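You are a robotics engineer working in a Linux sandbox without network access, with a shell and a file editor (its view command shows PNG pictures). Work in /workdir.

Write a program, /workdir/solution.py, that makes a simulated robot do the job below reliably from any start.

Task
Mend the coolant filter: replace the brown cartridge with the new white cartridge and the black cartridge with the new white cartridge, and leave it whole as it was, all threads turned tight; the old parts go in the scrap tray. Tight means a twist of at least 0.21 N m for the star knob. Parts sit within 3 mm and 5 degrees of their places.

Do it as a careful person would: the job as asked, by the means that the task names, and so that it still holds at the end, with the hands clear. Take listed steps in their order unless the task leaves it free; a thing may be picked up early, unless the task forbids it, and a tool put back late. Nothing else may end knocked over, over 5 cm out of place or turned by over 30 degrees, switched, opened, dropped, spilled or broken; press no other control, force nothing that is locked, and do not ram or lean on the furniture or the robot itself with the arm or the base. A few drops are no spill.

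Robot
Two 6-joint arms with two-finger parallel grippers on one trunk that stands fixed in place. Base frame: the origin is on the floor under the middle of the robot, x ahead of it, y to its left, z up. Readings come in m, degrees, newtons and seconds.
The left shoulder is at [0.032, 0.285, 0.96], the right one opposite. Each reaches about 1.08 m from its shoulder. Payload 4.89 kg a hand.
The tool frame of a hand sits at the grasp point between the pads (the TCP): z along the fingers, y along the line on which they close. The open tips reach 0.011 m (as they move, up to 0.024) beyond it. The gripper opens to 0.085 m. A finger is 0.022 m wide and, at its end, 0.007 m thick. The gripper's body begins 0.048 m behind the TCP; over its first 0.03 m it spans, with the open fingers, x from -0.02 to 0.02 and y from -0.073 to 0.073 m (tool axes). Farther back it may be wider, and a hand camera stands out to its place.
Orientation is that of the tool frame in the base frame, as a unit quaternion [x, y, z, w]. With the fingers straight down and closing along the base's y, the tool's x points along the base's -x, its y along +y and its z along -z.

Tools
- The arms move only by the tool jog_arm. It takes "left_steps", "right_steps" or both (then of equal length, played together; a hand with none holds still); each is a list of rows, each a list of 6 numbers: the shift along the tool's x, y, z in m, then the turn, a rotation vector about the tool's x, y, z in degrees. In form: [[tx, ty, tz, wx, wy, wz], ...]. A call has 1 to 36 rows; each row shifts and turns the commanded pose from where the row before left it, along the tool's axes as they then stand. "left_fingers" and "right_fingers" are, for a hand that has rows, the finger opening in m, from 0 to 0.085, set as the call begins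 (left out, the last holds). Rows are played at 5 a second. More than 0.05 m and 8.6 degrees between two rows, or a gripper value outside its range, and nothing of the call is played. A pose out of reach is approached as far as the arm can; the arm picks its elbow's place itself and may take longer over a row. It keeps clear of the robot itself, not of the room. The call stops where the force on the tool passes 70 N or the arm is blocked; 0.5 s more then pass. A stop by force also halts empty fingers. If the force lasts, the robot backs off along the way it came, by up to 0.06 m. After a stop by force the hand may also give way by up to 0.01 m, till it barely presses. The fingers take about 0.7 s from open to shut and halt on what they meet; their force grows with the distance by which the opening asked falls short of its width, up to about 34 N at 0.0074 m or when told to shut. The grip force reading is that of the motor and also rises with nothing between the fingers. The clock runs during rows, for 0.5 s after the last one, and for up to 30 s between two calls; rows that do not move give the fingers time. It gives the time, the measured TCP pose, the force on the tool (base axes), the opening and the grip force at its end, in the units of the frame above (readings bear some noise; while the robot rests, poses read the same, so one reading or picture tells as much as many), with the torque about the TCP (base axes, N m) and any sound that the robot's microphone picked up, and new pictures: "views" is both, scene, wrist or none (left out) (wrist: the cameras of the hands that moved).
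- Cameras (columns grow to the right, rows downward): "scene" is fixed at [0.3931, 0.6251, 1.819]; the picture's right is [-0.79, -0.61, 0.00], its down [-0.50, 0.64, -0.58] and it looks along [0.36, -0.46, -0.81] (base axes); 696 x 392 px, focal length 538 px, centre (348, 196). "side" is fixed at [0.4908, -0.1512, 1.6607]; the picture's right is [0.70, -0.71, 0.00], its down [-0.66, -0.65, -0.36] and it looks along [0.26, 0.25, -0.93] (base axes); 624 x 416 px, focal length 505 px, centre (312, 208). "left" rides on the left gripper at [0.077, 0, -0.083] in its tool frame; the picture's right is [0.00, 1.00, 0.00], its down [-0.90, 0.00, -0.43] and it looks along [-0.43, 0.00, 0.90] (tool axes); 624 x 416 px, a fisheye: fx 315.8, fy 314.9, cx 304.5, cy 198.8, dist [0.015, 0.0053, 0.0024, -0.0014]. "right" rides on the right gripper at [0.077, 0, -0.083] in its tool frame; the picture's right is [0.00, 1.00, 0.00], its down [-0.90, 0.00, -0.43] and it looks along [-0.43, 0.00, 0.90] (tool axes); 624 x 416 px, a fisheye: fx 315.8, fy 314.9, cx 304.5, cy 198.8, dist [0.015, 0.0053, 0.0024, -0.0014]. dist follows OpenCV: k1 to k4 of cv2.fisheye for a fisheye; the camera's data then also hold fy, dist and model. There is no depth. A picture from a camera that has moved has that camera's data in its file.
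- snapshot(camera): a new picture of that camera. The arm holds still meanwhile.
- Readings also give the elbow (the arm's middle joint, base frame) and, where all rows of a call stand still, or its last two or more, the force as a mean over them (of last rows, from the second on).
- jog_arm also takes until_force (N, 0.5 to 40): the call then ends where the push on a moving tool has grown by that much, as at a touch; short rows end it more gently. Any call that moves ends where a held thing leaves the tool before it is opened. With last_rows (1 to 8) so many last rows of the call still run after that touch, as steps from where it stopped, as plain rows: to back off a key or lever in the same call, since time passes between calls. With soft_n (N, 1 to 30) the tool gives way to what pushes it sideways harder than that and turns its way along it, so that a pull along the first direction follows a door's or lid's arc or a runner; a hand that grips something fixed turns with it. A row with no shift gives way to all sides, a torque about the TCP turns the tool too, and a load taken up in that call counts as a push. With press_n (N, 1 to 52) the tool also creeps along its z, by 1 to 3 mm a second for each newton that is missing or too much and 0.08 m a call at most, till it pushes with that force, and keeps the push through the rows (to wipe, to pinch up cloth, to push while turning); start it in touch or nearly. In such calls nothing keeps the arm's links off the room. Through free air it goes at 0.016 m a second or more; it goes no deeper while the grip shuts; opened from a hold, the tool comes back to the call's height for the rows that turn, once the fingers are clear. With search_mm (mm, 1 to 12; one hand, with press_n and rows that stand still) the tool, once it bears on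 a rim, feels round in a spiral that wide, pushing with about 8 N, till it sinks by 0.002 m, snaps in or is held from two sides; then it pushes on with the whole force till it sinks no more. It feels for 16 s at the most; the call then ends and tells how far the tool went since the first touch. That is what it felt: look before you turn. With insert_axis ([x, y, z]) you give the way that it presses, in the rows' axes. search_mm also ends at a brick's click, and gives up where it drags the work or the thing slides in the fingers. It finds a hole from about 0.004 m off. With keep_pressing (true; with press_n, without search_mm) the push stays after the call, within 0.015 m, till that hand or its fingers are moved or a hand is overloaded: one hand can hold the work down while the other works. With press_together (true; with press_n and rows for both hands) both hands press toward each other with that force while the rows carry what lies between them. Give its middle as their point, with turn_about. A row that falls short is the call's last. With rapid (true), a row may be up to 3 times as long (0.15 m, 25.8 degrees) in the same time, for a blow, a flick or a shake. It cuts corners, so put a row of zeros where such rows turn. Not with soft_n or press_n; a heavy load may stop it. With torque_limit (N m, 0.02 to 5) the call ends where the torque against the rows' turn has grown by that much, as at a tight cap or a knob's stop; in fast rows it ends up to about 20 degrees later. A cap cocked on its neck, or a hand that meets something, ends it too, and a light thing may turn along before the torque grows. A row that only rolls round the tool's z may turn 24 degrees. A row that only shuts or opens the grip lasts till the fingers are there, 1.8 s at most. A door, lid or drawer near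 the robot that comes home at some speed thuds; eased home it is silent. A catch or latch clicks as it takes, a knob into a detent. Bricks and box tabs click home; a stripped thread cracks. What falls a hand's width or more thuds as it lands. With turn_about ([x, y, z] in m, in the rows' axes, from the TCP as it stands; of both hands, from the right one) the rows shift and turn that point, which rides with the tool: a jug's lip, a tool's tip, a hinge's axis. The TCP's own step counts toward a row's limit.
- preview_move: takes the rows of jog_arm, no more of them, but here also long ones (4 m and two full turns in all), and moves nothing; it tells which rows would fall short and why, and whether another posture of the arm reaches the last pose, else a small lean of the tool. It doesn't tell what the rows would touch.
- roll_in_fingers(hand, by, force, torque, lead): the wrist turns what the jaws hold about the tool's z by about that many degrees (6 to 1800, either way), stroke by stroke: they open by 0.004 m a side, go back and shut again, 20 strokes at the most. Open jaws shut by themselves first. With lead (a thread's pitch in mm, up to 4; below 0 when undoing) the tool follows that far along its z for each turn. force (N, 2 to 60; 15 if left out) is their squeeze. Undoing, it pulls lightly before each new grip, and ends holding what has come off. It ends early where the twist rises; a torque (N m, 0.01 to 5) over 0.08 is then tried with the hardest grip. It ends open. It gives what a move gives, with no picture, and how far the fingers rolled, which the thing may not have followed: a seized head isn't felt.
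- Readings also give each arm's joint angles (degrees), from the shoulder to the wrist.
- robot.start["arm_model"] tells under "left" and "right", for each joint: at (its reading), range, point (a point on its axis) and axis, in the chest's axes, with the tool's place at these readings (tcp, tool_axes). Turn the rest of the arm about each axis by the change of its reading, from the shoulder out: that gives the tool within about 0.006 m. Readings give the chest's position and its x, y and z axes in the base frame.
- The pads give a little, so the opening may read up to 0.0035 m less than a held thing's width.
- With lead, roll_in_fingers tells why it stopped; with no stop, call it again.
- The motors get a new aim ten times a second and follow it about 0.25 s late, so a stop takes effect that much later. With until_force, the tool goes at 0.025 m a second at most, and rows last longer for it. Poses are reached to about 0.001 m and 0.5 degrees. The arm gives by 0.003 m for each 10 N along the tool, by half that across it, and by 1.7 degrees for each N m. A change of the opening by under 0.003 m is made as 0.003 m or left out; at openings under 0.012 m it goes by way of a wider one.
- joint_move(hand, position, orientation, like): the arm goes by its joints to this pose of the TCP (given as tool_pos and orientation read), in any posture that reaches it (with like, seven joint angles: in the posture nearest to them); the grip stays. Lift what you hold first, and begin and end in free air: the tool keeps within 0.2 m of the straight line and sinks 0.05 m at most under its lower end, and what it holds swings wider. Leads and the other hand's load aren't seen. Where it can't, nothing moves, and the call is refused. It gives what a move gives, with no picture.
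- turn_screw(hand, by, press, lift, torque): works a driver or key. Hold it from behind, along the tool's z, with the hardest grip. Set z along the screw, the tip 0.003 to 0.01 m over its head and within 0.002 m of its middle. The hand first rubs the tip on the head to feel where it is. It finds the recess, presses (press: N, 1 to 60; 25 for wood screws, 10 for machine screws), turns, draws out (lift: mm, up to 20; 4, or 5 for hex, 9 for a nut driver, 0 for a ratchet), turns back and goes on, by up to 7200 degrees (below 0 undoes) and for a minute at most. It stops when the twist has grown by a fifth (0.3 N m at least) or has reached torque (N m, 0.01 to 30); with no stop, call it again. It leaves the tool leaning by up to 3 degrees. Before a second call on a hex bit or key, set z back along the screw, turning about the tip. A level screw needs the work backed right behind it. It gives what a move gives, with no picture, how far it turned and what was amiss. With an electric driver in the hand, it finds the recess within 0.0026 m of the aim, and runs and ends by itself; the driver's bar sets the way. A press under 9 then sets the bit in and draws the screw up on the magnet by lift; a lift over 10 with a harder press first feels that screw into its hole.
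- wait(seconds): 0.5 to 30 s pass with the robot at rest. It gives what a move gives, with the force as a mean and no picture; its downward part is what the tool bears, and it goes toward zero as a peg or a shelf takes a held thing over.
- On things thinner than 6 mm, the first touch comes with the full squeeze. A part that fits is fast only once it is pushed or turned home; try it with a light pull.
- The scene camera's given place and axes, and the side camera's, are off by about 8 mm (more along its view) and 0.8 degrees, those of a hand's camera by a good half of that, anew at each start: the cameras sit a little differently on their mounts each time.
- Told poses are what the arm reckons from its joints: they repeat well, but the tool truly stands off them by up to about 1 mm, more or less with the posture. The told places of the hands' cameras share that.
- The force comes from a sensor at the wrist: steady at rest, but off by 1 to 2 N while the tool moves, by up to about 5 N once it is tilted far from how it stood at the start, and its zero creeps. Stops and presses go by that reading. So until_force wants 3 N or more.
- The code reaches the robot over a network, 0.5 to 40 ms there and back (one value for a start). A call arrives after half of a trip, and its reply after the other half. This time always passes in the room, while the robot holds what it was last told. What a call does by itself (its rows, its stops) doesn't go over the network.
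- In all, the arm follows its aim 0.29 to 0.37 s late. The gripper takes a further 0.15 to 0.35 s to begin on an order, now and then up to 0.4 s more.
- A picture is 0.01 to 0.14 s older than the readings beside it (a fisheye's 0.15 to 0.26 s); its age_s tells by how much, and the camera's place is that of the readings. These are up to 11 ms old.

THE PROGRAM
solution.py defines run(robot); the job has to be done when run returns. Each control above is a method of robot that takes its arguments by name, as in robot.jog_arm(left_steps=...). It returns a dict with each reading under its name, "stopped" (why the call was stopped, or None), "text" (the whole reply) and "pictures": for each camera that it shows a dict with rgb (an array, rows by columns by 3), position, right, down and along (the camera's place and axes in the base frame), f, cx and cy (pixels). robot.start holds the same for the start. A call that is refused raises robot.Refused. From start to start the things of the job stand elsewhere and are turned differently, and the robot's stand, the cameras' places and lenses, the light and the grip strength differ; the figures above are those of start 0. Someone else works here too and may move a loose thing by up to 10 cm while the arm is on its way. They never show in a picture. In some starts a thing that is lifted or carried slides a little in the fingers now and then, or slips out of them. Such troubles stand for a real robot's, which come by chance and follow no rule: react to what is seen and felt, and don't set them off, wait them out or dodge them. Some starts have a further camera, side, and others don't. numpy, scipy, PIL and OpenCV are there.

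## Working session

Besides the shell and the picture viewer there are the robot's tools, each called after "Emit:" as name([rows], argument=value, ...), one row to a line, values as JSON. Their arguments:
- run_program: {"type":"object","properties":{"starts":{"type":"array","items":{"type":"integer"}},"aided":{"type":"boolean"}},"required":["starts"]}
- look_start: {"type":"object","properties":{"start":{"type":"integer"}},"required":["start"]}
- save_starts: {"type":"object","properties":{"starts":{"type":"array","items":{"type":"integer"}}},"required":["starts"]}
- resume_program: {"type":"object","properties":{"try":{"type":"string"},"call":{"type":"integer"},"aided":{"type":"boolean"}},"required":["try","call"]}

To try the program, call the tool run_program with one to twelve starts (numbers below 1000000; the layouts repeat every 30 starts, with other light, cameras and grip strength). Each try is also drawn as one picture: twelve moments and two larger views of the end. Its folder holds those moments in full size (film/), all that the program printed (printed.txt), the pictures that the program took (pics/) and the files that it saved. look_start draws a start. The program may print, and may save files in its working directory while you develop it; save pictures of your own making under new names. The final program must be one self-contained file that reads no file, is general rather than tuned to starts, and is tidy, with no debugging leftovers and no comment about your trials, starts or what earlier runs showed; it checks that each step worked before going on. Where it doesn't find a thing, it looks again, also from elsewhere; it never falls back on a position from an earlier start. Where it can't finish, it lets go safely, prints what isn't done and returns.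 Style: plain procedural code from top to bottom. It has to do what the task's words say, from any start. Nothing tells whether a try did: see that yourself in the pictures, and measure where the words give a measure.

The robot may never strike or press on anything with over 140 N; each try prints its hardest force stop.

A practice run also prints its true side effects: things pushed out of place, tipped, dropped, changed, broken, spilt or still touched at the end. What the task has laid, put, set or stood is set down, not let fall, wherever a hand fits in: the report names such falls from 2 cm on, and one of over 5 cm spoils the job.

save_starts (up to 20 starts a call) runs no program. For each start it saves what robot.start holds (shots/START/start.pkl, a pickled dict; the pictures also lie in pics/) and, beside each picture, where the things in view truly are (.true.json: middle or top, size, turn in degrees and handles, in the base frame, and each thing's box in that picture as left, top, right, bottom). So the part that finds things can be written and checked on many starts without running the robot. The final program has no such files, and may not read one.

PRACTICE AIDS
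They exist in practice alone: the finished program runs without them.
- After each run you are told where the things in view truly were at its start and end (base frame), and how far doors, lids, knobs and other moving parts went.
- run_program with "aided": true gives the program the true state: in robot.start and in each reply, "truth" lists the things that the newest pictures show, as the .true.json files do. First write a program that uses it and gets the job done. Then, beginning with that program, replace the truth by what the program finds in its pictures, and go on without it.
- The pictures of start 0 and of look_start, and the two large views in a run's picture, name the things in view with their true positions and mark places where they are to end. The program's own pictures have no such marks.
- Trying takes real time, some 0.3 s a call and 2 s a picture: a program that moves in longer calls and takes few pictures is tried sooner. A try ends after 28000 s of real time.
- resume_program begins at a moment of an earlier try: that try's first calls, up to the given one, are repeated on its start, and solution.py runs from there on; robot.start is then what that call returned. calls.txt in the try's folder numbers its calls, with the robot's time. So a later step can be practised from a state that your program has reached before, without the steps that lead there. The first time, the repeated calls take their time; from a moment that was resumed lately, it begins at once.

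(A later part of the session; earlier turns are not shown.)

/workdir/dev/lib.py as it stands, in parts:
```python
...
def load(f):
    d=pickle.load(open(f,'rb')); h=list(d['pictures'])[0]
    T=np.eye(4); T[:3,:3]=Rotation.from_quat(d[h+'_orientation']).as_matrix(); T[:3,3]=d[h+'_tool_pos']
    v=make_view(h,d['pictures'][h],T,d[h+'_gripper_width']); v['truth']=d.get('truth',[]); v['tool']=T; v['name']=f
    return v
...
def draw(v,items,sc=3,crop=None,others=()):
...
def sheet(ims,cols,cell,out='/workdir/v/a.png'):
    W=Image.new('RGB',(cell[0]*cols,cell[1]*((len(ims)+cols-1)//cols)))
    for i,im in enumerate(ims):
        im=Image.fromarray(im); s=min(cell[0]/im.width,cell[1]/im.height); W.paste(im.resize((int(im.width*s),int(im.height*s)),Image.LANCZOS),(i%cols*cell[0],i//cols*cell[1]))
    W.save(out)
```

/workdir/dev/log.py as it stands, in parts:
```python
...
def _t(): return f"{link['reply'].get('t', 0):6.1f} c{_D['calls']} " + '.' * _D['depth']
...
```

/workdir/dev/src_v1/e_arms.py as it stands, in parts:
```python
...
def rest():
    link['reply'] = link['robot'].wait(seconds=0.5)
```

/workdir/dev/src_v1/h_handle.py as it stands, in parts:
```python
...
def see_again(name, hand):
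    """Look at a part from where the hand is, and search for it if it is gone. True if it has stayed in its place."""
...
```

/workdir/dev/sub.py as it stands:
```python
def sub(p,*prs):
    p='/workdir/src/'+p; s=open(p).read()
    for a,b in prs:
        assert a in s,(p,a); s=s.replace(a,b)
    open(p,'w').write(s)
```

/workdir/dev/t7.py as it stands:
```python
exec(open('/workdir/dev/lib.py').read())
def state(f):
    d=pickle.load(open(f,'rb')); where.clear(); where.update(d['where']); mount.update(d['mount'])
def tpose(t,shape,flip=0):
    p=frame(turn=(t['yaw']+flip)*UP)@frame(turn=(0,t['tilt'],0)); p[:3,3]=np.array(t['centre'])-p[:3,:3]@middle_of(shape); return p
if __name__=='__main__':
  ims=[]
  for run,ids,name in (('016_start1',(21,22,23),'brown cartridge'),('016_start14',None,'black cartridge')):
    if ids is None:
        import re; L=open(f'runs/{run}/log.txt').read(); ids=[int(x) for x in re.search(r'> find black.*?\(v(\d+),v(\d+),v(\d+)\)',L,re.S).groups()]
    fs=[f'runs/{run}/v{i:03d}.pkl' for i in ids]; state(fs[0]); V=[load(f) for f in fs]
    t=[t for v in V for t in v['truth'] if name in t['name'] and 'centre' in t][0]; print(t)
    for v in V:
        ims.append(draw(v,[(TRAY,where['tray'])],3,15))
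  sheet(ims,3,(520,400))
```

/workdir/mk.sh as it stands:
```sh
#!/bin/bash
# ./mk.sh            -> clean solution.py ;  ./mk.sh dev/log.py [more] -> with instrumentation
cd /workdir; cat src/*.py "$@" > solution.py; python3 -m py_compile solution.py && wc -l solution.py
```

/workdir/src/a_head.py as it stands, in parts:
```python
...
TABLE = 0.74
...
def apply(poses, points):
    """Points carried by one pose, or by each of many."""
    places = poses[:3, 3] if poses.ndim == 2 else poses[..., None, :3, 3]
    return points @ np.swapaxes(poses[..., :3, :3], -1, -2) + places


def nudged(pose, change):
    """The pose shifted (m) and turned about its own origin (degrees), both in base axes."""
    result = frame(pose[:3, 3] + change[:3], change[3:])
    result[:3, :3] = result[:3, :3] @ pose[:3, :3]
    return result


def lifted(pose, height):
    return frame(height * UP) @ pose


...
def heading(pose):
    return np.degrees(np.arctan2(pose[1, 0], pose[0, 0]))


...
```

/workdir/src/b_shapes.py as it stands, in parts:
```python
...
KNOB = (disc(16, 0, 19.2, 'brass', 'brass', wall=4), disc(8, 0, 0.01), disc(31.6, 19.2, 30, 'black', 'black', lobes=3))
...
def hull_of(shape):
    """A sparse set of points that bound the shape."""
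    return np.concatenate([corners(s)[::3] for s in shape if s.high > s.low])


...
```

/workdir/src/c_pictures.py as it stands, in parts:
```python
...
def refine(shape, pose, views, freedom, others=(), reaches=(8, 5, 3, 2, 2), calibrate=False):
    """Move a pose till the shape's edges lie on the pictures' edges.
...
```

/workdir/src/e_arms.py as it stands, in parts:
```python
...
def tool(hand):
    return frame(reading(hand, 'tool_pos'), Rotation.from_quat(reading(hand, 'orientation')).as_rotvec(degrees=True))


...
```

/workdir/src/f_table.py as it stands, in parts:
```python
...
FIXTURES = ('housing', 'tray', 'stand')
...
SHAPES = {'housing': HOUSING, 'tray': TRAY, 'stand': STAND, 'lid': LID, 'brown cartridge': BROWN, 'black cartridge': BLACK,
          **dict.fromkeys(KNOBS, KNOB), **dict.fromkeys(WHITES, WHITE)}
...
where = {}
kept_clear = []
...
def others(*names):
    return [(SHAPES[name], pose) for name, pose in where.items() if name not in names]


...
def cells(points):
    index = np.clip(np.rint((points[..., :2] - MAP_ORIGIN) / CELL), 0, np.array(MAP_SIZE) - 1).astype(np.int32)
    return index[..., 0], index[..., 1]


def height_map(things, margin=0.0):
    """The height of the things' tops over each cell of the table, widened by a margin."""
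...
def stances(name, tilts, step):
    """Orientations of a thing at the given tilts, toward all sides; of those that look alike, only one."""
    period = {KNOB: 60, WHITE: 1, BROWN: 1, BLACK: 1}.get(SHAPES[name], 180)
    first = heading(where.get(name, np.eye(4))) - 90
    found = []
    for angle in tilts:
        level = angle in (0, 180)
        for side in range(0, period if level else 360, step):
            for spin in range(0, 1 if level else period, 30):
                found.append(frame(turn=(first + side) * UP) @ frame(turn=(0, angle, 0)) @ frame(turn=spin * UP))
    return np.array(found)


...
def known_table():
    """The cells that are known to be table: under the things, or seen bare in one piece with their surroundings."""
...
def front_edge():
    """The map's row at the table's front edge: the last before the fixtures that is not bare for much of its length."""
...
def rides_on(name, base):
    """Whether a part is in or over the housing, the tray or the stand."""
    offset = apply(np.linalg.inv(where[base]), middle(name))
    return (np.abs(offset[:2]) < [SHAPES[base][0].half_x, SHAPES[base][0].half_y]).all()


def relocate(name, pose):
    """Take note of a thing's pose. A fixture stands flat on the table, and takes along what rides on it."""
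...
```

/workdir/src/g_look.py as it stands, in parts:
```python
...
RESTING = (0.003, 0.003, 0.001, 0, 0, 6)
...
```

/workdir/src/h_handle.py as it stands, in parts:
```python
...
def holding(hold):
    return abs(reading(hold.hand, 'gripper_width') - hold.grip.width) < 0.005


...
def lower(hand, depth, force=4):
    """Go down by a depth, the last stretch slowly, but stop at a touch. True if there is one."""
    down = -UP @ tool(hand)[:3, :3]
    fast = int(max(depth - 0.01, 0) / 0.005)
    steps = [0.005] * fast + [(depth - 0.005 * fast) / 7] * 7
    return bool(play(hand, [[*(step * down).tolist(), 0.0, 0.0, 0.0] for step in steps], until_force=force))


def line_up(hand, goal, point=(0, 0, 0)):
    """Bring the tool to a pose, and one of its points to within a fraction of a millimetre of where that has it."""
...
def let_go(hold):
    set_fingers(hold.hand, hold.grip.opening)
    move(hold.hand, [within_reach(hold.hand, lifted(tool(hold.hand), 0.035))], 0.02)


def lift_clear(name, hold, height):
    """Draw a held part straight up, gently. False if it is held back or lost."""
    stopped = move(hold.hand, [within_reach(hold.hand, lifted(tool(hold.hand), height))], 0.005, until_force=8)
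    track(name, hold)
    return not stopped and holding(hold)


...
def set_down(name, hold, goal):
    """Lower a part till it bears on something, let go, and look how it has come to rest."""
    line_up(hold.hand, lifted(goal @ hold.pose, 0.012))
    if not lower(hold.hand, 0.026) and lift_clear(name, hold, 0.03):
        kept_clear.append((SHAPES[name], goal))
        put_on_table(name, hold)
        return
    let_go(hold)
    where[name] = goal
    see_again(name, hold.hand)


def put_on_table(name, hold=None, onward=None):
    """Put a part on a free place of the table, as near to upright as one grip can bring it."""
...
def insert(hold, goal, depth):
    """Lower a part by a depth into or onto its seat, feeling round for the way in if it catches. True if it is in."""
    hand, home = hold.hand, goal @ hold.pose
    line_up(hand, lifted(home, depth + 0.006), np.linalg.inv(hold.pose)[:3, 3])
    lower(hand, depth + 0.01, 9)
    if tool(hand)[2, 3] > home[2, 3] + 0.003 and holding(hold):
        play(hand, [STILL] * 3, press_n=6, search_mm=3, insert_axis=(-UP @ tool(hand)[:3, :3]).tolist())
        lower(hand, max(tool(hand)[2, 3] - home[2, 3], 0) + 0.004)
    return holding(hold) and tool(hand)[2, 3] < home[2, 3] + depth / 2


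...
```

```bash
cd /workdir; grep -B7 -A3 "< take = False" runs/026_start63/log.txt | cut -c1-210; echo; grep -B12 -A12 "> find" runs/026_start71/log.txt | cut -c1-210; grep -A4 "> tighten" runs/026_start60/log.txt | cut -c1-200 | head
```

```text
  63.8 c16   confirm stand (v5,v6,v7) = True [0.8377 0.2637 0.7400 y8.9 t0.0] ERR [1.7 1.7 0. ] Ty-81.0 Tt0 q 0.65 cpu0.5
  63.8 c16   plan lid T:None:382 = (l:0.058:[-0.0000 0.0000 0.0205 y180.0 t180.0],[0.7726 0.1502 0.7400 y-30.0 t0.0])  q cpu0.3
  63.8 c16  > take_off first knob
  63.8 c16 . > take first knob l:0.0277:[0.0000 0.0000 0.0406 y60.0 t180.0]
  80.6 c18 ..  confirm housing (v8) = True [0.7125 0.0497 0.7400 y-34.0 t0.0] ERR [0.5 0.7 0. ] Ty-34.0 Tt0 q 0.55 cpu0.3
  80.6 c18 ..  best_fit first knob <19878> = (0.3718,[0.6527 0.0902 0.8309 y-93.8 t0.0])  q 0.37 0.25 0.18 0.30 cpu1.6
  80.6 c18 ..  confirm first knob (v8) = True [0.6527 0.0902 0.8309 y-93.8 t0.0] ERR [ 0.7  0.2 -1.6] Ty-34.0 Tt0 q 0.37 0.25 0.18 0.30 cpu1.8
  80.6 c18 . < take = False [0.6527 0.0902 0.8309 y-93.8 t0.0] ERR [ 0.7  0.2 -1.6] Ty-34.0 Tt0 q 0.37 0.25 0.18 0.30 cpu2.4
  80.6 c18 . > take first knob l:0.0277:[-0.0000 0.0000 0.0406 y120.0 t180.0]
  84.7 c20 ..  confirm housing (v9) = True [0.7126 0.0497 0.7400 y-34.0 t0.0] ERR [0.6 0.7 0. ] Ty-34.0 Tt0 q 0.55 cpu0.4
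  84.7 c20 ..  best_fit first knob <19878> = (0.3785,[0.6530 0.0903 0.8313 y-153.8 t0.0])  q 0.38 0.27 0.28 0.13 cpu1.0
  84.7 c20 ..  confirm first knob (v9) = True [0.6530 0.0903 0.8313 y-153.8 t0.0] ERR [ 1.   0.3 -1.2] Ty-34.0 Tt0 q 0.38 0.27 0.28 0.13 cpu1.2
  84.7 c20 . < take = False [0.6530 0.0903 0.8313 y-153.8 t0.0] ERR [ 1.   0.3 -1.2] Ty-34.0 Tt0 q 0.38 0.27 0.28 0.13 cpu1.8
  84.7 c20 . > take first knob l:0.0277:[-0.0000 0.0000 0.0406 y180.0 t180.0]
  88.2 c22 ..  confirm housing (v10) = True [0.7125 0.0497 0.7400 y-34.0 t0.0] ERR [0.5 0.7 0. ] Ty-34.0 Tt0 q 0.56 cpu0.3
  88.2 c22 ..  best_fit first knob <19878> = (0.3386,[0.6527 0.0902 0.8309 y146.1 t0.0])  q 0.34 0.23 0.30 0.19 cpu0.8
--
 626.6 c288 ...  confirm housing (v43,v44,v45) = True [0.7123 0.0506 0.7400 y-34.2 t0.0] ERR [0.3 0.6 0. ] Ty-34.0 Tt0 q 0.62 cpu0.7
 626.6 c288 ...  confirm stand (v43,v44,v45) = True [0.8373 0.2628 0.7400 y8.9 t0.0] ERR [1.3 0.8 0. ] Ty-81.0 Tt0 q 0.78 cpu0.2
 626.6 c288 ...  best_fit first knob <391950> = (0.6672,[0.7249 0.2052 0.7387 y-71.1 t0.0])  q 0.67 0.31 0.29 0.30 cpu7.3
 626.6 c288 ... > inspect first knob [0.7249 0.2052 0.7537]
 648.7 c294 ....  best_fit first knob <47580> = (0.7004,[0.7250 0.2053 0.7391 y-71.1 t0.0])  q 0.70 0.19 0.18 0.18 cpu2.8
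 648.7 c294 ....  best_fit first knob <69696> = (0.6927,[0.7258 0.2049 0.7390 y169.0 t1.9])  q 0.69 0.69 0.68 0.59 cpu2.5
 648.7 c294 ... < inspect = (0.7004,[0.7250 0.2053 0.7391 y-71.1 t0.0])  q 0.69 0.69 0.68 0.59 cpu6.8
 648.7 c294 . < take = False [0.7250 0.2053 0.7391 y108.9 t0.0] ERR [ 1.   1.3 -0.4] Ty109.0 Tt0 q 0.69 0.69 0.68 0.59 cpu19.4
 648.7 c294 .  plan first knob T:housing:24 = (l:0.0277:[0.0000 0.0000 0.0406 y60.0 t180.0],[0.6527 0.0911 0.8390 y100.8 t0.0])  q cpu0.2
 648.7 c294 . > take first knob l:0.0277:[0.0000 0.0000 0.0406 y60.0 t180.0]
 658.8 c296 ..  confirm first knob (v49) = True [0.7249 0.2052 0.7389 y108.8 t0.0] ERR [ 0.9  1.2 -0.6] Ty109.0 Tt0 q 0.64 cpu0.1

 341.1 c146  > take_off lid
 341.1 c146 . > put_on_table lid
 341.1 c146 ..  plan lid T:None:481 = (l:0.058:[-0.0000 0.0000 0.0205 y180.0 t180.0],[0.7089 0.1377 0.7400 y60.0 t0.0])  q cpu0.4
 341.1 c146 .. > take lid l:0.058:[-0.0000 0.0000 0.0205 y180.0 t180.0]
 346.5 c148 ...  confirm housing (v15) = True [0.8292 0.0780 0.7400 y63.0 t0.0] ERR [-0.8 -0.   0. ] Ty-117.0 Tt0 q 0.63 cpu0.3
 346.5 c148 ...  confirm lid (v15) = True [0.8292 0.0781 0.8219 y63.0 t0.0] ERR [-0.8  0.1 -0.1] Ty-117.0 Tt0 q 0.67 cpu0.2
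 351.0 c151 ... l 6 {'until_force': 6} [0.8286 0.0783 0.8426 y-117.0 t179.7] F [0.0, 0.4, 1.2] Tz 0.03 w 0.0783 
 353.2 c152 .. < take = True [0.8292 0.0781 0.8219 y63.0 t0.0] ERR [-0.8  0.1 -0.1] Ty-117.0 Tt0 q 0.67 cpu0.8
 354.4 c153 .. l 6 {'until_force': 8} [0.8291 0.0785 0.8434 y-117.0 t179.9] F [0.7, 0.1, -1.2] Tz 0.01 w 0.0581 stopped in row 3 (left hand): the force on the tool changed by as much as was asked; the commanded
 354.4 c153 ..  lift_clear lid l:0.058:[-0.0000 0.0000 0.0205 y180.0 t180.0] = False [0.8291 0.0785 0.8229 y63.0 t0.1] ERR [-0.9  0.5  0.9] Ty-117.0 Tt0 q cpu0.0
 355.4 c154 .. l 10 {'until_force': 4} [0.8291 0.0783 0.8432 y-117.0 t179.6] F [0.0, 0.5, 2.4] Tz -0.03 w 0.0581 stopped in row 3 (left hand): the force on the tool changed by as much as was asked; the commande
 355.4 c154 ..  lower left 0.0260 = True  q cpu0.0
 358.0 c156 .. > find lid
 368.5 c162 ...  confirm housing (v16,v17,v18) = True [0.8286 0.0782 0.7400 y63.0 t0.0] ERR [-1.4  0.2  0. ] Ty-117.0 Tt0 q 0.61 cpu1.0
 368.5 c162 ...  best_fit lid <633150> = (0.6817,[0.8284 0.0783 0.8213 y63.0 t0.0])  q 0.68 0.30 0.38 0.23 cpu13.9
 368.5 c162 ... > inspect lid [0.8284 0.0783 0.8343]
 394.6 c168 ....  best_fit lid <76860> = (0.6481,[0.8284 0.0783 0.8216 y63.1 t0.0])  q 0.65 0.24 0.21 0.20 cpu3.8
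 394.6 c168 ....  best_fit lid <209088> = (0.6485,[0.8284 0.0783 0.8216 y63.1 t0.1])  q 0.65 0.33 0.29 0.28 cpu5.4
 394.6 c168 ... < inspect = (0.6482,[0.8284 0.0783 0.8216 y63.1 t0.0])  q 0.65 0.33 0.29 0.28 cpu13.5
 394.6 c168 . > put_on_table lid
 394.6 c168 ..  plan lid T:None:503 = (l:0.058:[-0.0000 0.0000 0.0205 y180.0 t180.0],[0.7084 0.1383 0.7400 y60.0 t0.0])  q cpu0.4
 394.6 c168 .. > take lid l:0.058:[-0.0000 0.0000 0.0205 y180.0 t180.0]
 411.3 c170 ...  confirm housing (v22) = True [0.8286 0.0785 0.7400 y62.9 t0.0] ERR [-1.4  0.5  0. ] Ty-117.0 Tt0 q 0.60 cpu0.3
 411.3 c170 ...  confirm lid (v22) = True [0.8286 0.0785 0.8218 y63.0 t0.0] ERR [-0.4  0.5 -0.2] Ty-117.0 Tt0 q 0.66 cpu0.1
 414.9 c172 ... l 6 {'until_force': 6} [0.8282 0.0783 0.8415 y-116.9 t179.9] F [0.0, 0.0, 0.8] Tz 0.02 w 0.0783 
 656.6 c285 .. > tighten left
 660.1 c289 .. < tighten = True  q cpu0.0
 660.1 c289 . < run_down = True [0.7664 0.0819 0.8390 y101.3 t0.0] ERR [ -0.6   1.9 -22.5] Ty41.0 Tt0 q cpu0.1
 662.5 c291 . > is_seated first knob [-0.0720 0.0000 0.0920 y0.0 t0.0] left
 663.3 c292 ..  confirm housing (v36) = True [0.7976 0.0176 0.7400 y-63.5 t0.0] ERR [-0.4  0.6  0. ] Ty-64.0 Tt0 q 0.63 cpu0.3
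--
 774.2 c319 .. > tighten right
 777.7 c323 .. < tighten = True  q cpu0.0
 777.7 c323 . < run_down = True [0.8310 -0.0483 0.8390 y161.2 t0.0] ERR [  1.   -2.3 -23.5] Ty101.0 Tt0 q cpu0.1
 780.0 c325 . > is_seated second knob [0.0720 0.0000 0.0920 y0.0 t0.0] right
```

```bash
cd /workdir; grep -n "confirm first knob\|> find\|< take" runs/026_start63/log.txt | cut -c1-190 | head -24; cat > /tmp/t.py <<'E'
exec(open('/workdir/dev/t7.py').read().split("if __name__")[0])
ims=[]
for n in sys.argv[1:]:
    f=f'runs/026_start63/v{int(n):03d}.pkl'; state(f); v=load(f)
    p=refine(KNOB,where['first knob'],[v],RESTING,others('first knob'))
    ims.append(draw(v,[(KNOB,p)],3,40,others('first knob')))
sheet(ims,3,(500,420))
E
python3 /tmp/t.py 8 11 42; sed -n 1,75p src/d_search.py
```

```text
22:  80.6 c18 ..  confirm first knob (v8) = True [0.6527 0.0902 0.8309 y-93.8 t0.0] ERR [ 0.7  0.2 -1.6] Ty-34.0 Tt0 q 0.37 0.25 0.18 0.30 cpu1.8
23:  80.6 c18 . < take = False [0.6527 0.0902 0.8309 y-93.8 t0.0] ERR [ 0.7  0.2 -1.6] Ty-34.0 Tt0 q 0.37 0.25 0.18 0.30 cpu2.4
27:  84.7 c20 ..  confirm first knob (v9) = True [0.6530 0.0903 0.8313 y-153.8 t0.0] ERR [ 1.   0.3 -1.2] Ty-34.0 Tt0 q 0.38 0.27 0.28 0.13 cpu1.2
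28:  84.7 c20 . < take = False [0.6530 0.0903 0.8313 y-153.8 t0.0] ERR [ 1.   0.3 -1.2] Ty-34.0 Tt0 q 0.38 0.27 0.28 0.13 cpu1.8
32:  88.2 c22 ..  confirm first knob (v10) = True [0.6528 0.0903 0.8312 y-153.9 t0.0] ERR [ 0.8  0.3 -1.3] Ty-34.0 Tt0 q 0.34 0.23 0.30 0.19 cpu0.9
34:  97.6 c29 . < take = True [0.6528 0.0903 0.8312 y-153.9 t0.0] ERR [ 0.8  0.3 -1.3] Ty-34.0 Tt0 q 0.34 0.23 0.30 0.19 cpu1.6
64: 211.4 c84 ...  confirm first knob (v12) = True [0.6540 0.2320 0.7395 y51.0 t0.0] ERR [ 1.  1. -0.] Ty111.0 Tt0 q 0.61 cpu0.1
70: 224.0 c89 . < take = True [0.7724 0.0100 0.8316 y-34.0 t0.0] ERR [ 1.4  1.  -0.9] Ty-34.0 Tt0 q 0.54 cpu0.7
108: 350.8 c153 .. < take = True [0.7132 0.0505 0.8215 y-34.3 t0.0] ERR [ 1.2  0.5 -0.5] Ty-34.0 Tt0 q 0.65 cpu0.8
126: 387.9 c173 . < take = True [0.6862 0.0678 0.7577 y-34.4 t0.0] ERR [ 0.2 -0.2 -0.3] Ty-34.0 Tt0 q 0.63 cpu0.6
145: 416.3 c188 . < take = True [0.7991 0.2569 0.7468 y8.5 t0.0] ERR [ 0.1  0.9 -0.2] Ty-81.0 Tt0 q 0.68 cpu0.7
166: 454.3 c210 . < take = True [0.7386 0.0315 0.7582 y-34.3 t0.0] ERR [ 0.6 -0.5  0.2] Ty-34.0 Tt0 q 0.57 cpu0.6
169: 459.4 c213 . > find black cartridge
183: 528.2 c236 . < take = True [0.7391 0.0326 0.7573 y-34.5 t0.0] ERR [ 0.1  0.6 -0.7] Ty-34.0 Tt0 q 0.53 cpu0.6
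202: 559.7 c254 . < take = True [0.8743 0.2687 0.7467 y8.4 t0.0] ERR [ 0.3  0.7 -0.3] Ty-81.0 Tt0 q 0.66 cpu0.5
222: 584.0 c267 . < take = True [0.7726 0.1511 0.7387 y-30.1 t0.0] ERR [ 0.6  0.1 -1.3] Ty-30.0 Tt0 q 0.64 cpu0.5
241: 606.9 c277 ..  confirm first knob (v42) = True [0.6539 0.2321 0.7390 y50.9 t0.0] ERR [ 0.9  1.1 -0.5] Ty111.0 Tt0 q 0.63 cpu0.1
243: 614.4 c282 .. > find first knob
251: 648.7 c294 . < take = False [0.7250 0.2053 0.7391 y108.9 t0.0] ERR [ 1.   1.3 -0.4] Ty109.0 Tt0 q 0.69 0.69 0.68 0.59 cpu19.4
254: 658.8 c296 ..  confirm first knob (v49) = True [0.7249 0.2052 0.7389 y108.8 t0.0] ERR [ 0.9  1.2 -0.6] Ty109.0 Tt0 q 0.64 cpu0.1
256: 666.8 c303 . < take = True [0.7249 0.2052 0.7389 y108.8 t0.0] ERR [ 0.9  1.2 -0.6] Ty109.0 Tt0 q 0.64 cpu0.4
288: 783.3 c335 . < take = True [0.8928 0.0692 0.7389 y150.5 t0.0] ERR [ 0.8  1.2 -0.6] Ty91.0 Tt0 q 0.61 cpu0.4
# ---------------------------------------------------------------- searching for a shape

# Ranges of log brightness, red minus green and green minus blue, all relative to the table top, and of grain.
COLOURS = {'black': ((-4.0, -0.55), (-0.08, 0.08), (-0.10, 0.06)),
           'metal': ((-0.5, 1.0), (-0.05, 0.05), (-0.07, 0.03)),
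           'brass': ((-1.9, 0.4), (0.08, 0.32), (0.18, 0.70)),
           'teal': ((-1.7, 0.1), (-0.90, -0.25), (-0.20, 0.05)),
           'orange': ((-1.3, 0.3), (0.55, 1.30), (0.18, 0.60)),
           'white': ((-0.25, 1.0), (-0.03, 0.06), (-0.03, 0.05)),
           'paper': ((-1.1, 0.28), (-0.02, 0.07), (-0.03, 0.06), (0.015, 1.0)),
           'brown': ((-1.3, -0.2), (0.17, 0.45), (0.12, 0.38)),
           'umber': ((-2.8, -0.8), (0.10, 0.58), (0.04, 0.32)),
           'soot': ((-4.0, -1.0), (-0.08, 0.55), (-0.10, 0.17))}
EDGE_SAMPLES, FACE_SAMPLES = 48, 24


def colour_match(traits, name):
    """From 0 to 1, how well the traits of surfaces fit a named colour."""
    miss = sum((np.maximum(np.maximum(low - trait, trait - high), 0) / slack) ** 2
               for trait, (low, high), slack in zip(np.moveaxis(traits, -1, 0), COLOURS[name], (0.2, 0.05, 0.05, 0.006)))
    return np.exp(-miss)


def evidence(view):
    """A stack of maps: nearness to an edge for eight directions, then the match to each colour."""
    if 'evidence' not in view:
        gx, gy = view['slope']
        double = cv2.GaussianBlur(np.dstack([(gx * gx - gy * gy).sum(2), 2 * (gx * gy).sum(2)]), (0, 0), 1.2)
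        size = np.linalg.norm(double, axis=2)
        strength = np.clip(np.sqrt(size) - 0.006, 0, None)
        strength = strength / (strength + 0.02) * view['clear']
        maps = []
        for angle in np.arange(8) * np.pi / 4:
            aligned = np.clip(double @ np.float32([np.cos(angle), np.sin(angle)]) / (size + 1e-9), 0, None) ** 2
            near = cv2.GaussianBlur(cv2.dilate(strength * aligned, np.ones((3, 3))), (0, 0), 1.5)
            maps.append(near - 0.7 * cv2.GaussianBlur(near, (0, 0), 9))
        maps += [colour_match(view['traits'], name) - 0.5 for name in COLOURS]
        view['evidence'] = (np.array(maps) * view['clear']).astype(np.float16)
    return view['evidence']


def middle_of(shape):
    return UP * max(s.high for s in shape) / 2


@lru_cache(None)
def aspects(shape):
    """For directions all round the shape, samples of its visible edges and faces as seen from there."""
    height = np.linspace(1, -1, 200)
    turn = np.arange(200) * 2.39996
    directions = np.c_[np.sqrt(1 - height ** 2) * np.cos(turn), np.sqrt(1 - height ** 2) * np.sin(turn), height]
    shuffle, rows = np.random.default_rng(0), []
    for eye in middle_of(shape) + 0.25 * directions:
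        row = []
        for (points, data), count in (outline(shape, eye), EDGE_SAMPLES), (faces(shape, eye), FACE_SAMPLES):
            seen = in_sight(points, eye, [(shape, np.eye(4))])
            seen = np.flatnonzero(seen | ~seen.any())
            pick = shuffle.permutation(seen[np.linspace(0, len(seen) - 1, count).astype(int)])
            row += [points[pick].astype(np.float32), data[pick]]
        rows.append(row)
    edges, ways, spots, names = (np.array(column) for column in zip(*rows))
    return directions, edges, (edges + 0.002 * ways).astype(np.float32), spots, 8 + np.vectorize([*COLOURS].index)(names)


def rough_score(shape, poses, views, share):
    """How well each of many poses explains the pictures, judged by a share of the shape's samples."""
    directions, edges, ahead, spots, layers = aspects(shape)
    n, m = int(EDGE_SAMPLES * share), int(FACE_SAMPLES * share)
    table = np.concatenate([edges[:, :n], ahead[:, :n], spots[:, :m]], axis=1)
    total, count = np.zeros(len(poses)), np.full(len(poses), 0.5 * (n + m))
    for view in views:
        maps = evidence(view)
        for first in range(0, len(poses), 4000):
            part = slice(first, first + 4000)
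            turns, places = poses[part, :3, :3].astype(np.float32), poses[part, None, :3, 3].astype(np.float32)
```

```bash
cd /workdir; sed -n '166,169p;238,243p' runs/026_start63/log.txt | cut -c1-250; sed -n 76,133p src/d_search.py
```

```text
 454.3 c210 . < take = True [0.7386 0.0315 0.7582 y-34.3 t0.0] ERR [ 0.6 -0.5  0.2] Ty-34.0 Tt0 q 0.57 cpu0.6
 456.9 c211 . r 17 {'until_force': 8} [0.7388 0.0318 0.9004 y-169.3 t179.7] F [-0.7, 0.3, -0.4] Tz -0.01 w 0.0 stopped in row 11 (right hand): the held thing left the tool; the commanded pose is now the measured
 456.9 c211 .  lift_clear black cartridge r:0.016:[-0.0000 -0.0000 0.0902 y-135.0 t180.0] = False [0.7390 0.0315 0.8102 y-34.3 t0.3] ERR [ 0.9 -0.4 52.2] Ty-34.0 Tt0 q cpu0.0
 459.4 c213 . > find black cartridge
 602.4 c275  > screw_on first knob [-0.0720 0.0000 0.0920 y0.0 t0.0]
 602.4 c275 .  plan first knob T:housing:24 = (l:0.0277:[-0.0000 0.0000 0.0406 y120.0 t180.0],[0.6530 0.0912 0.8390 y40.8 t0.0])  q cpu0.2
 602.4 c275 . > take first knob l:0.0277:[-0.0000 0.0000 0.0406 y120.0 t180.0]
 606.9 c277 ..  confirm first knob (v42) = True [0.6539 0.2321 0.7390 y50.9 t0.0] ERR [ 0.9  1.1 -0.5] Ty111.0 Tt0 q 0.63 cpu0.1
 609.8 c279 .. l 5 {'until_force': 6} [0.6538 0.2321 0.7802 y170.9 t179.6] F [-0.2, 0.7, 1.5] Tz 0.03 w 0.0456 
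 614.4 c282 .. > find first knob
            aspect = np.argmax((((camera_of(view)[:3, 3] - places) @ turns)[:, 0] - middle_of(shape)) @ directions.T, 1)
            pixels = project(view, table[aspect] @ turns.transpose(0, 2, 1) + places)
            along = pixels[:, n:2 * n] - pixels[:, :n]
            bins = np.rint(np.arctan2(-along[..., 0], along[..., 1]) * 8 / np.pi).astype(int) % 8
            at = np.clip(np.c_['1', pixels[:, :n], pixels[:, 2 * n:]] + 0.5, 0, np.array(maps.shape[:0:-1]) - 1).astype(int)
            values = maps[np.c_[bins, layers[aspect, :m]], at[..., 1], at[..., 0]].astype(np.float32)
            total[part] += values[:, :n].sum(1) + 0.8 * values[:, n:].sum(1)
            count[part] += view['clear'][at[..., 1], at[..., 0]].sum(1)
    return total / count


def quality(shape, pose, views, others=()):
    """From 0 to 1: the share of the shape's edges that the pictures show, times that of its colours."""
    edges, colours = [np.zeros(10)], [np.zeros(4)]
    for view in views:
        points, normals = seen_edges(view, shape, pose, others)
        if len(points):
            offset, weight = match_edges(view, project(view, apply(pose, points)), normals, 3)
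            edges.append(np.minimum(2 * weight, 1) * np.exp(-(offset / 1.2) ** 2))
        eye = camera_of(view)[:3, 3]
        points, names = faces(shape, apply(np.linalg.inv(pose), eye))
        pixels = project(view, apply(pose, points))[None]
        seen = in_sight(apply(pose, points), eye, [(shape, pose), *others]) & (sample(view['clear'], pixels)[0] > 0.9)
        colours += [colour_match(sample(view['traits'], pixels)[0, seen & (names == name)], name) for name in set(names)]
    return np.concatenate(edges).mean() * np.concatenate(colours).mean()


def best_distinct(poses, scores, count, apart):
    """Indices of the best poses that differ from each other in place or in the way up."""
    order, chosen = np.argsort(-scores), []
    while len(order) and len(chosen) < count:
        chosen.append(order[0])
        change = poses[order] - poses[order[0]]
        order = order[np.linalg.norm(change[:, :3, 3], axis=1) / apart + np.linalg.norm(change[:, :3, 2], axis=1) > 1]
    return chosen


def search(shape, poses, views, freedom, others=()):
    """The best fits of a shape that start from the given poses, as a list of (quality, pose), best first."""
    for share in (0.25, 1.0):
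        scores = rough_score(shape, poses, views, share)
        keep = np.argsort(-scores)[:max(500, len(poses) // 30)]
        poses, scores = poses[keep], scores[keep]
    chance, seeds, marks = np.random.default_rng(0), [], []
    for pose in poses[best_distinct(poses, scores, 24, 0.012)]:
        for scale in (1.0, 0.7, 0.5, 0.3):
            changes = chance.normal(size=(120, 6)) * freedom * scale * (np.arange(120) > 0)[:, None]
            trials = np.tile(pose, (120, 1, 1))
            trials[:, :3, :3] = Rotation.from_rotvec(changes[:, 3:], degrees=True).as_matrix() @ pose[:3, :3]
            trials[:, :3, 3] += changes[:, :3] + (pose[:3, :3] - trials[:, :3, :3]) @ middle_of(shape)
            scores = rough_score(shape, trials, views, 1.0)
            pose = trials[np.argmax(scores)]
        seeds.append(pose), marks.append(scores.max())
    seeds = np.array(seeds)
    fits = [refine(shape, pose, views, freedom, others, (5, 3, 2)) for pose in seeds[best_distinct(seeds, np.array(marks), 6, 0.008)]]
    return sorted(((quality(shape, pose, views, others), pose) for pose in fits), key=lambda fit: -fit[0])
```

View /workdir/v/a.png

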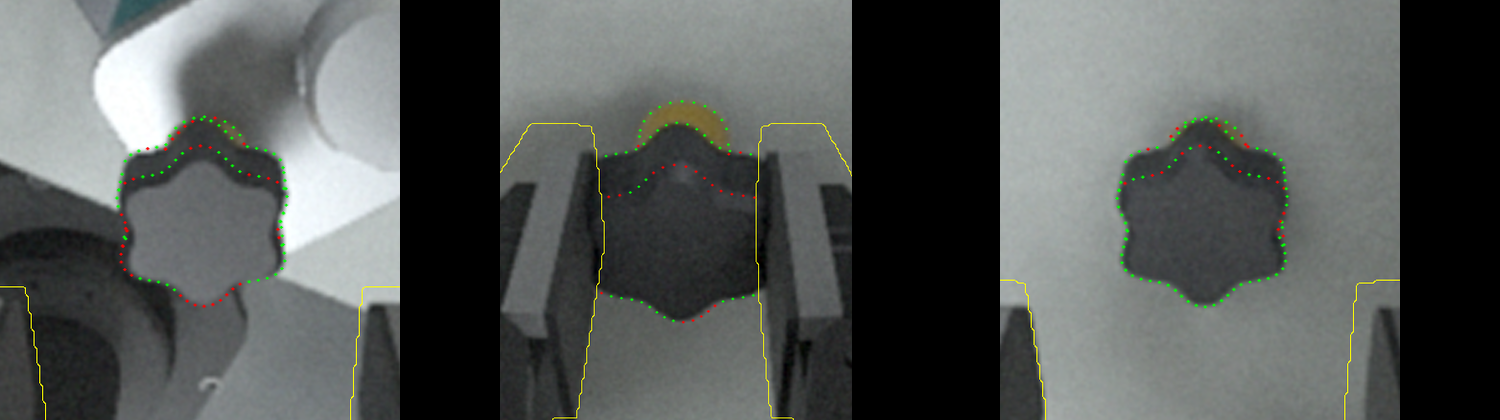

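```bash
cd /workdir; grep -h "until_force': 9" runs/026_*/log.txt | grep -c stopped; grep -h "until_force': 9" runs/026_*/log.txt | grep -vc stopped; cat > /tmp/e.py <<'E'
exec(open('dev/sub.py').read())
sub('f_table.py',("    first = heading(where.get(name, np.eye(4))) - 90\n","    first = heading(where.get(name, np.eye(4))) - period // 2\n"))
sub('h_handle.py',
('''    fast = int(max(depth - 0.01, 0) / 0.005)
    steps = [0.005] * fast + [(depth - 0.005 * fast) / 7] * 7
''','''    fast = int(max(depth - 0.014, 0) / 0.005)
    steps = [0.005] * fast + [(depth - 0.005 * fast) / 11] * 11
'''),
("0.005, until_force=8)","0.005, until_force=11)"),
('''    lower(hand, depth + 0.01, 9)
''','''    touched = lower(hand, depth + 0.014, 9)
'''),
('''        lower(hand, max(tool(hand)[2, 3] - home[2, 3], 0) + 0.004)
    return holding(hold) and tool(hand)[2, 3] < home[2, 3] + depth / 2
''','''        touched = lower(hand, max(tool(hand)[2, 3] - home[2, 3], 0) + 0.008)
    return touched and holding(hold) and tool(hand)[2, 3] < home[2, 3] + depth / 2
'''))
E
python3 /tmp/e.py; grep -h "until_force': 9" runs/026_start6[01]/log.txt | cut -c1-150
```

```text
24
36
 441.8 c198 .. l 19 {'until_force': 9} [0.7838 0.0460 0.8481 y161.4 t179.4] F [-0.7, -0.2, 5.6] Tz 0.02 w 0.0156 
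 512.5 c233 .. l 19 {'until_force': 9} [0.8127 -0.0117 0.8480 y161.4 t179.8] F [-0.5, 0.4, 1.0] Tz 0.02 w 0.0156 stopped in row 19 (left hand): the fo
 545.6 c254 .. l 11 {'until_force': 9} [0.7986 0.0184 0.8424 y116.7 t179.9] F [-0.3, 0.6, -1.8] Tz 0.03 w 0.058 stopped in row 11 (left hand): the for
 569.7 c270 .. l 8 {'until_force': 9} [0.7664 0.0818 0.8797 y161.4 t179.8] F [-1.4, 0.8, 5.9] Tz 0.02 w 0.0276 
 689.1 c304 .. r 8 {'until_force': 9} [0.8303 -0.0487 0.8792 y161.8 t179.5] F [0.4, 0.7, 1.0] Tz 0.04 w 0.0276 stopped in row 8 (right hand): the forc
 446.9 c196 .. l 19 {'until_force': 9} [0.8530 0.0401 0.8502 y159.2 t179.2] F [-0.1, 0.4, 0.3] Tz 0.02 w 0.0155 stopped in row 19 (left hand): the for
 511.3 c225 .. l 19 {'until_force': 9} [0.8767 -0.0161 0.8486 y159.6 t168.9] F [-0.2, 0.2, 6.3] Tz 0.02 w 0.0155 
 546.4 c246 .. l 11 {'until_force': 9} [0.8679 0.0100 0.8427 y114.7 t179.7] F [-0.4, 0.3, -2.0] Tz 0.0 w 0.058 stopped in row 11 (left hand): the forc
 574.6 c267 .. l 8 {'until_force': 9} [0.8380 0.0759 0.8798 y129.7 t179.5] F [-1.7, 1.7, 4.8] Tz 0.02 w 0.0275 
 704.0 c303 .. r 8 {'until_force': 9} [0.8962 -0.0543 0.8781 y-110.4 t178.2] F [4.4, 0.5, 0.7] Tz 0.01 w 0.0275 stopped in row 8 (right hand): the for
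```

```bash
cd /workdir; cat > /tmp/e.py <<'E'
exec(open('dev/sub.py').read())
sub('h_handle.py',
('''    """Lower a part till it bears on something, let go, and look how it has come to rest."""
    line_up(hold.hand, lifted(goal @ hold.pose, 0.012))
    if not lower(hold.hand, 0.026) and lift_clear(name, hold, 0.03):
        kept_clear.append((SHAPES[name], goal))
        put_on_table(name, hold)
        return
    let_go(hold)
    where[name] = goal
    see_again(name, hold.hand)
''','''    """Lower a part onto its goal, let go, and look how it rests. If it does not bear there, it goes elsewhere."""
    hand, home = hold.hand, goal @ hold.pose
    height = max(tool(hand)[2, 3] - home[2, 3], 0.012)
    line_up(hand, lifted(home, height))
    touched = lower(hand, height + 0.014)
    early = tool(hand)[2, 3] > home[2, 3] + 0.012 and len(kept_clear) < 4
    if (early or not touched) and holding(hold) and lift_clear(name, hold, 0.03):
        kept_clear.append((SHAPES[name], goal))
        put_on_table(name, hold)
        return
    let_go(hold)
    where[name] = goal
    see_again(name, hand)
'''))
E
python3 /tmp/e.py
cat > dev/shove.py <<'E'

# ---- DEV: make believe that a thing was moved, by moving the belief instead
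_S = {'rng': np.random.default_rng(int(_time.time() * 1000) % 100000), 'n': 0}
def _shove(name):
    rng = _S['rng']
    mine = [p for p in where if p == name or (name in FIXTURES and p not in FIXTURES and rides_on(p, name))]
    H = height_map(others(*mine), 0.012); T = known_table(); T[:front_edge()] = 0
    for _ in range(200):
        a, d = rng.uniform(0, 6.28), rng.uniform(0.03, 0.1)
        pose = nudged(where[name], np.r_[d * np.cos(a), d * np.sin(a), 0, 0, 0, rng.uniform(-20, 20)])
        c = cells(apply(pose, hull_of(SHAPES[name])))
        if H[c].max() < TABLE + 0.001 and T[c].min() > 0:
            relocate(name, pose); _S['n'] += 1
            print(_t(), 'SHOVED', name, round(d, 3), flush=True); return pose
def _base(name): return next((b for b in FIXTURES if rides_on(name, b)), name)
_take = take
def take(name, hold):
    if _S['rng'].random() < 0.22 and _S['n'] < 5: _shove(_base(name))
    return _take(name, hold)
_carry = carry
def carry(name, hold, target):
    if target.base and _S['rng'].random() < 0.2 and _S['n'] < 5: _shove(target.base)
    r = _carry(name, hold, target)
    if r and target.base and _S['rng'].random() < 0.15 and _S['n'] < 5:
        before = where[target.base]; pose = _shove(target.base)
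        if pose is not None:
            print(_t(), 'LATE'); goal = where[target.base] @ np.linalg.inv(before) @ r[1]
            _travel0(hold.hand, lifted(goal @ r[0].pose, target.above), name)
            return r[0], goal
    return r
_travel0 = travel
E
./mk.sh dev/log.py dev/shove.py
```

```text
1651 solution.py
```

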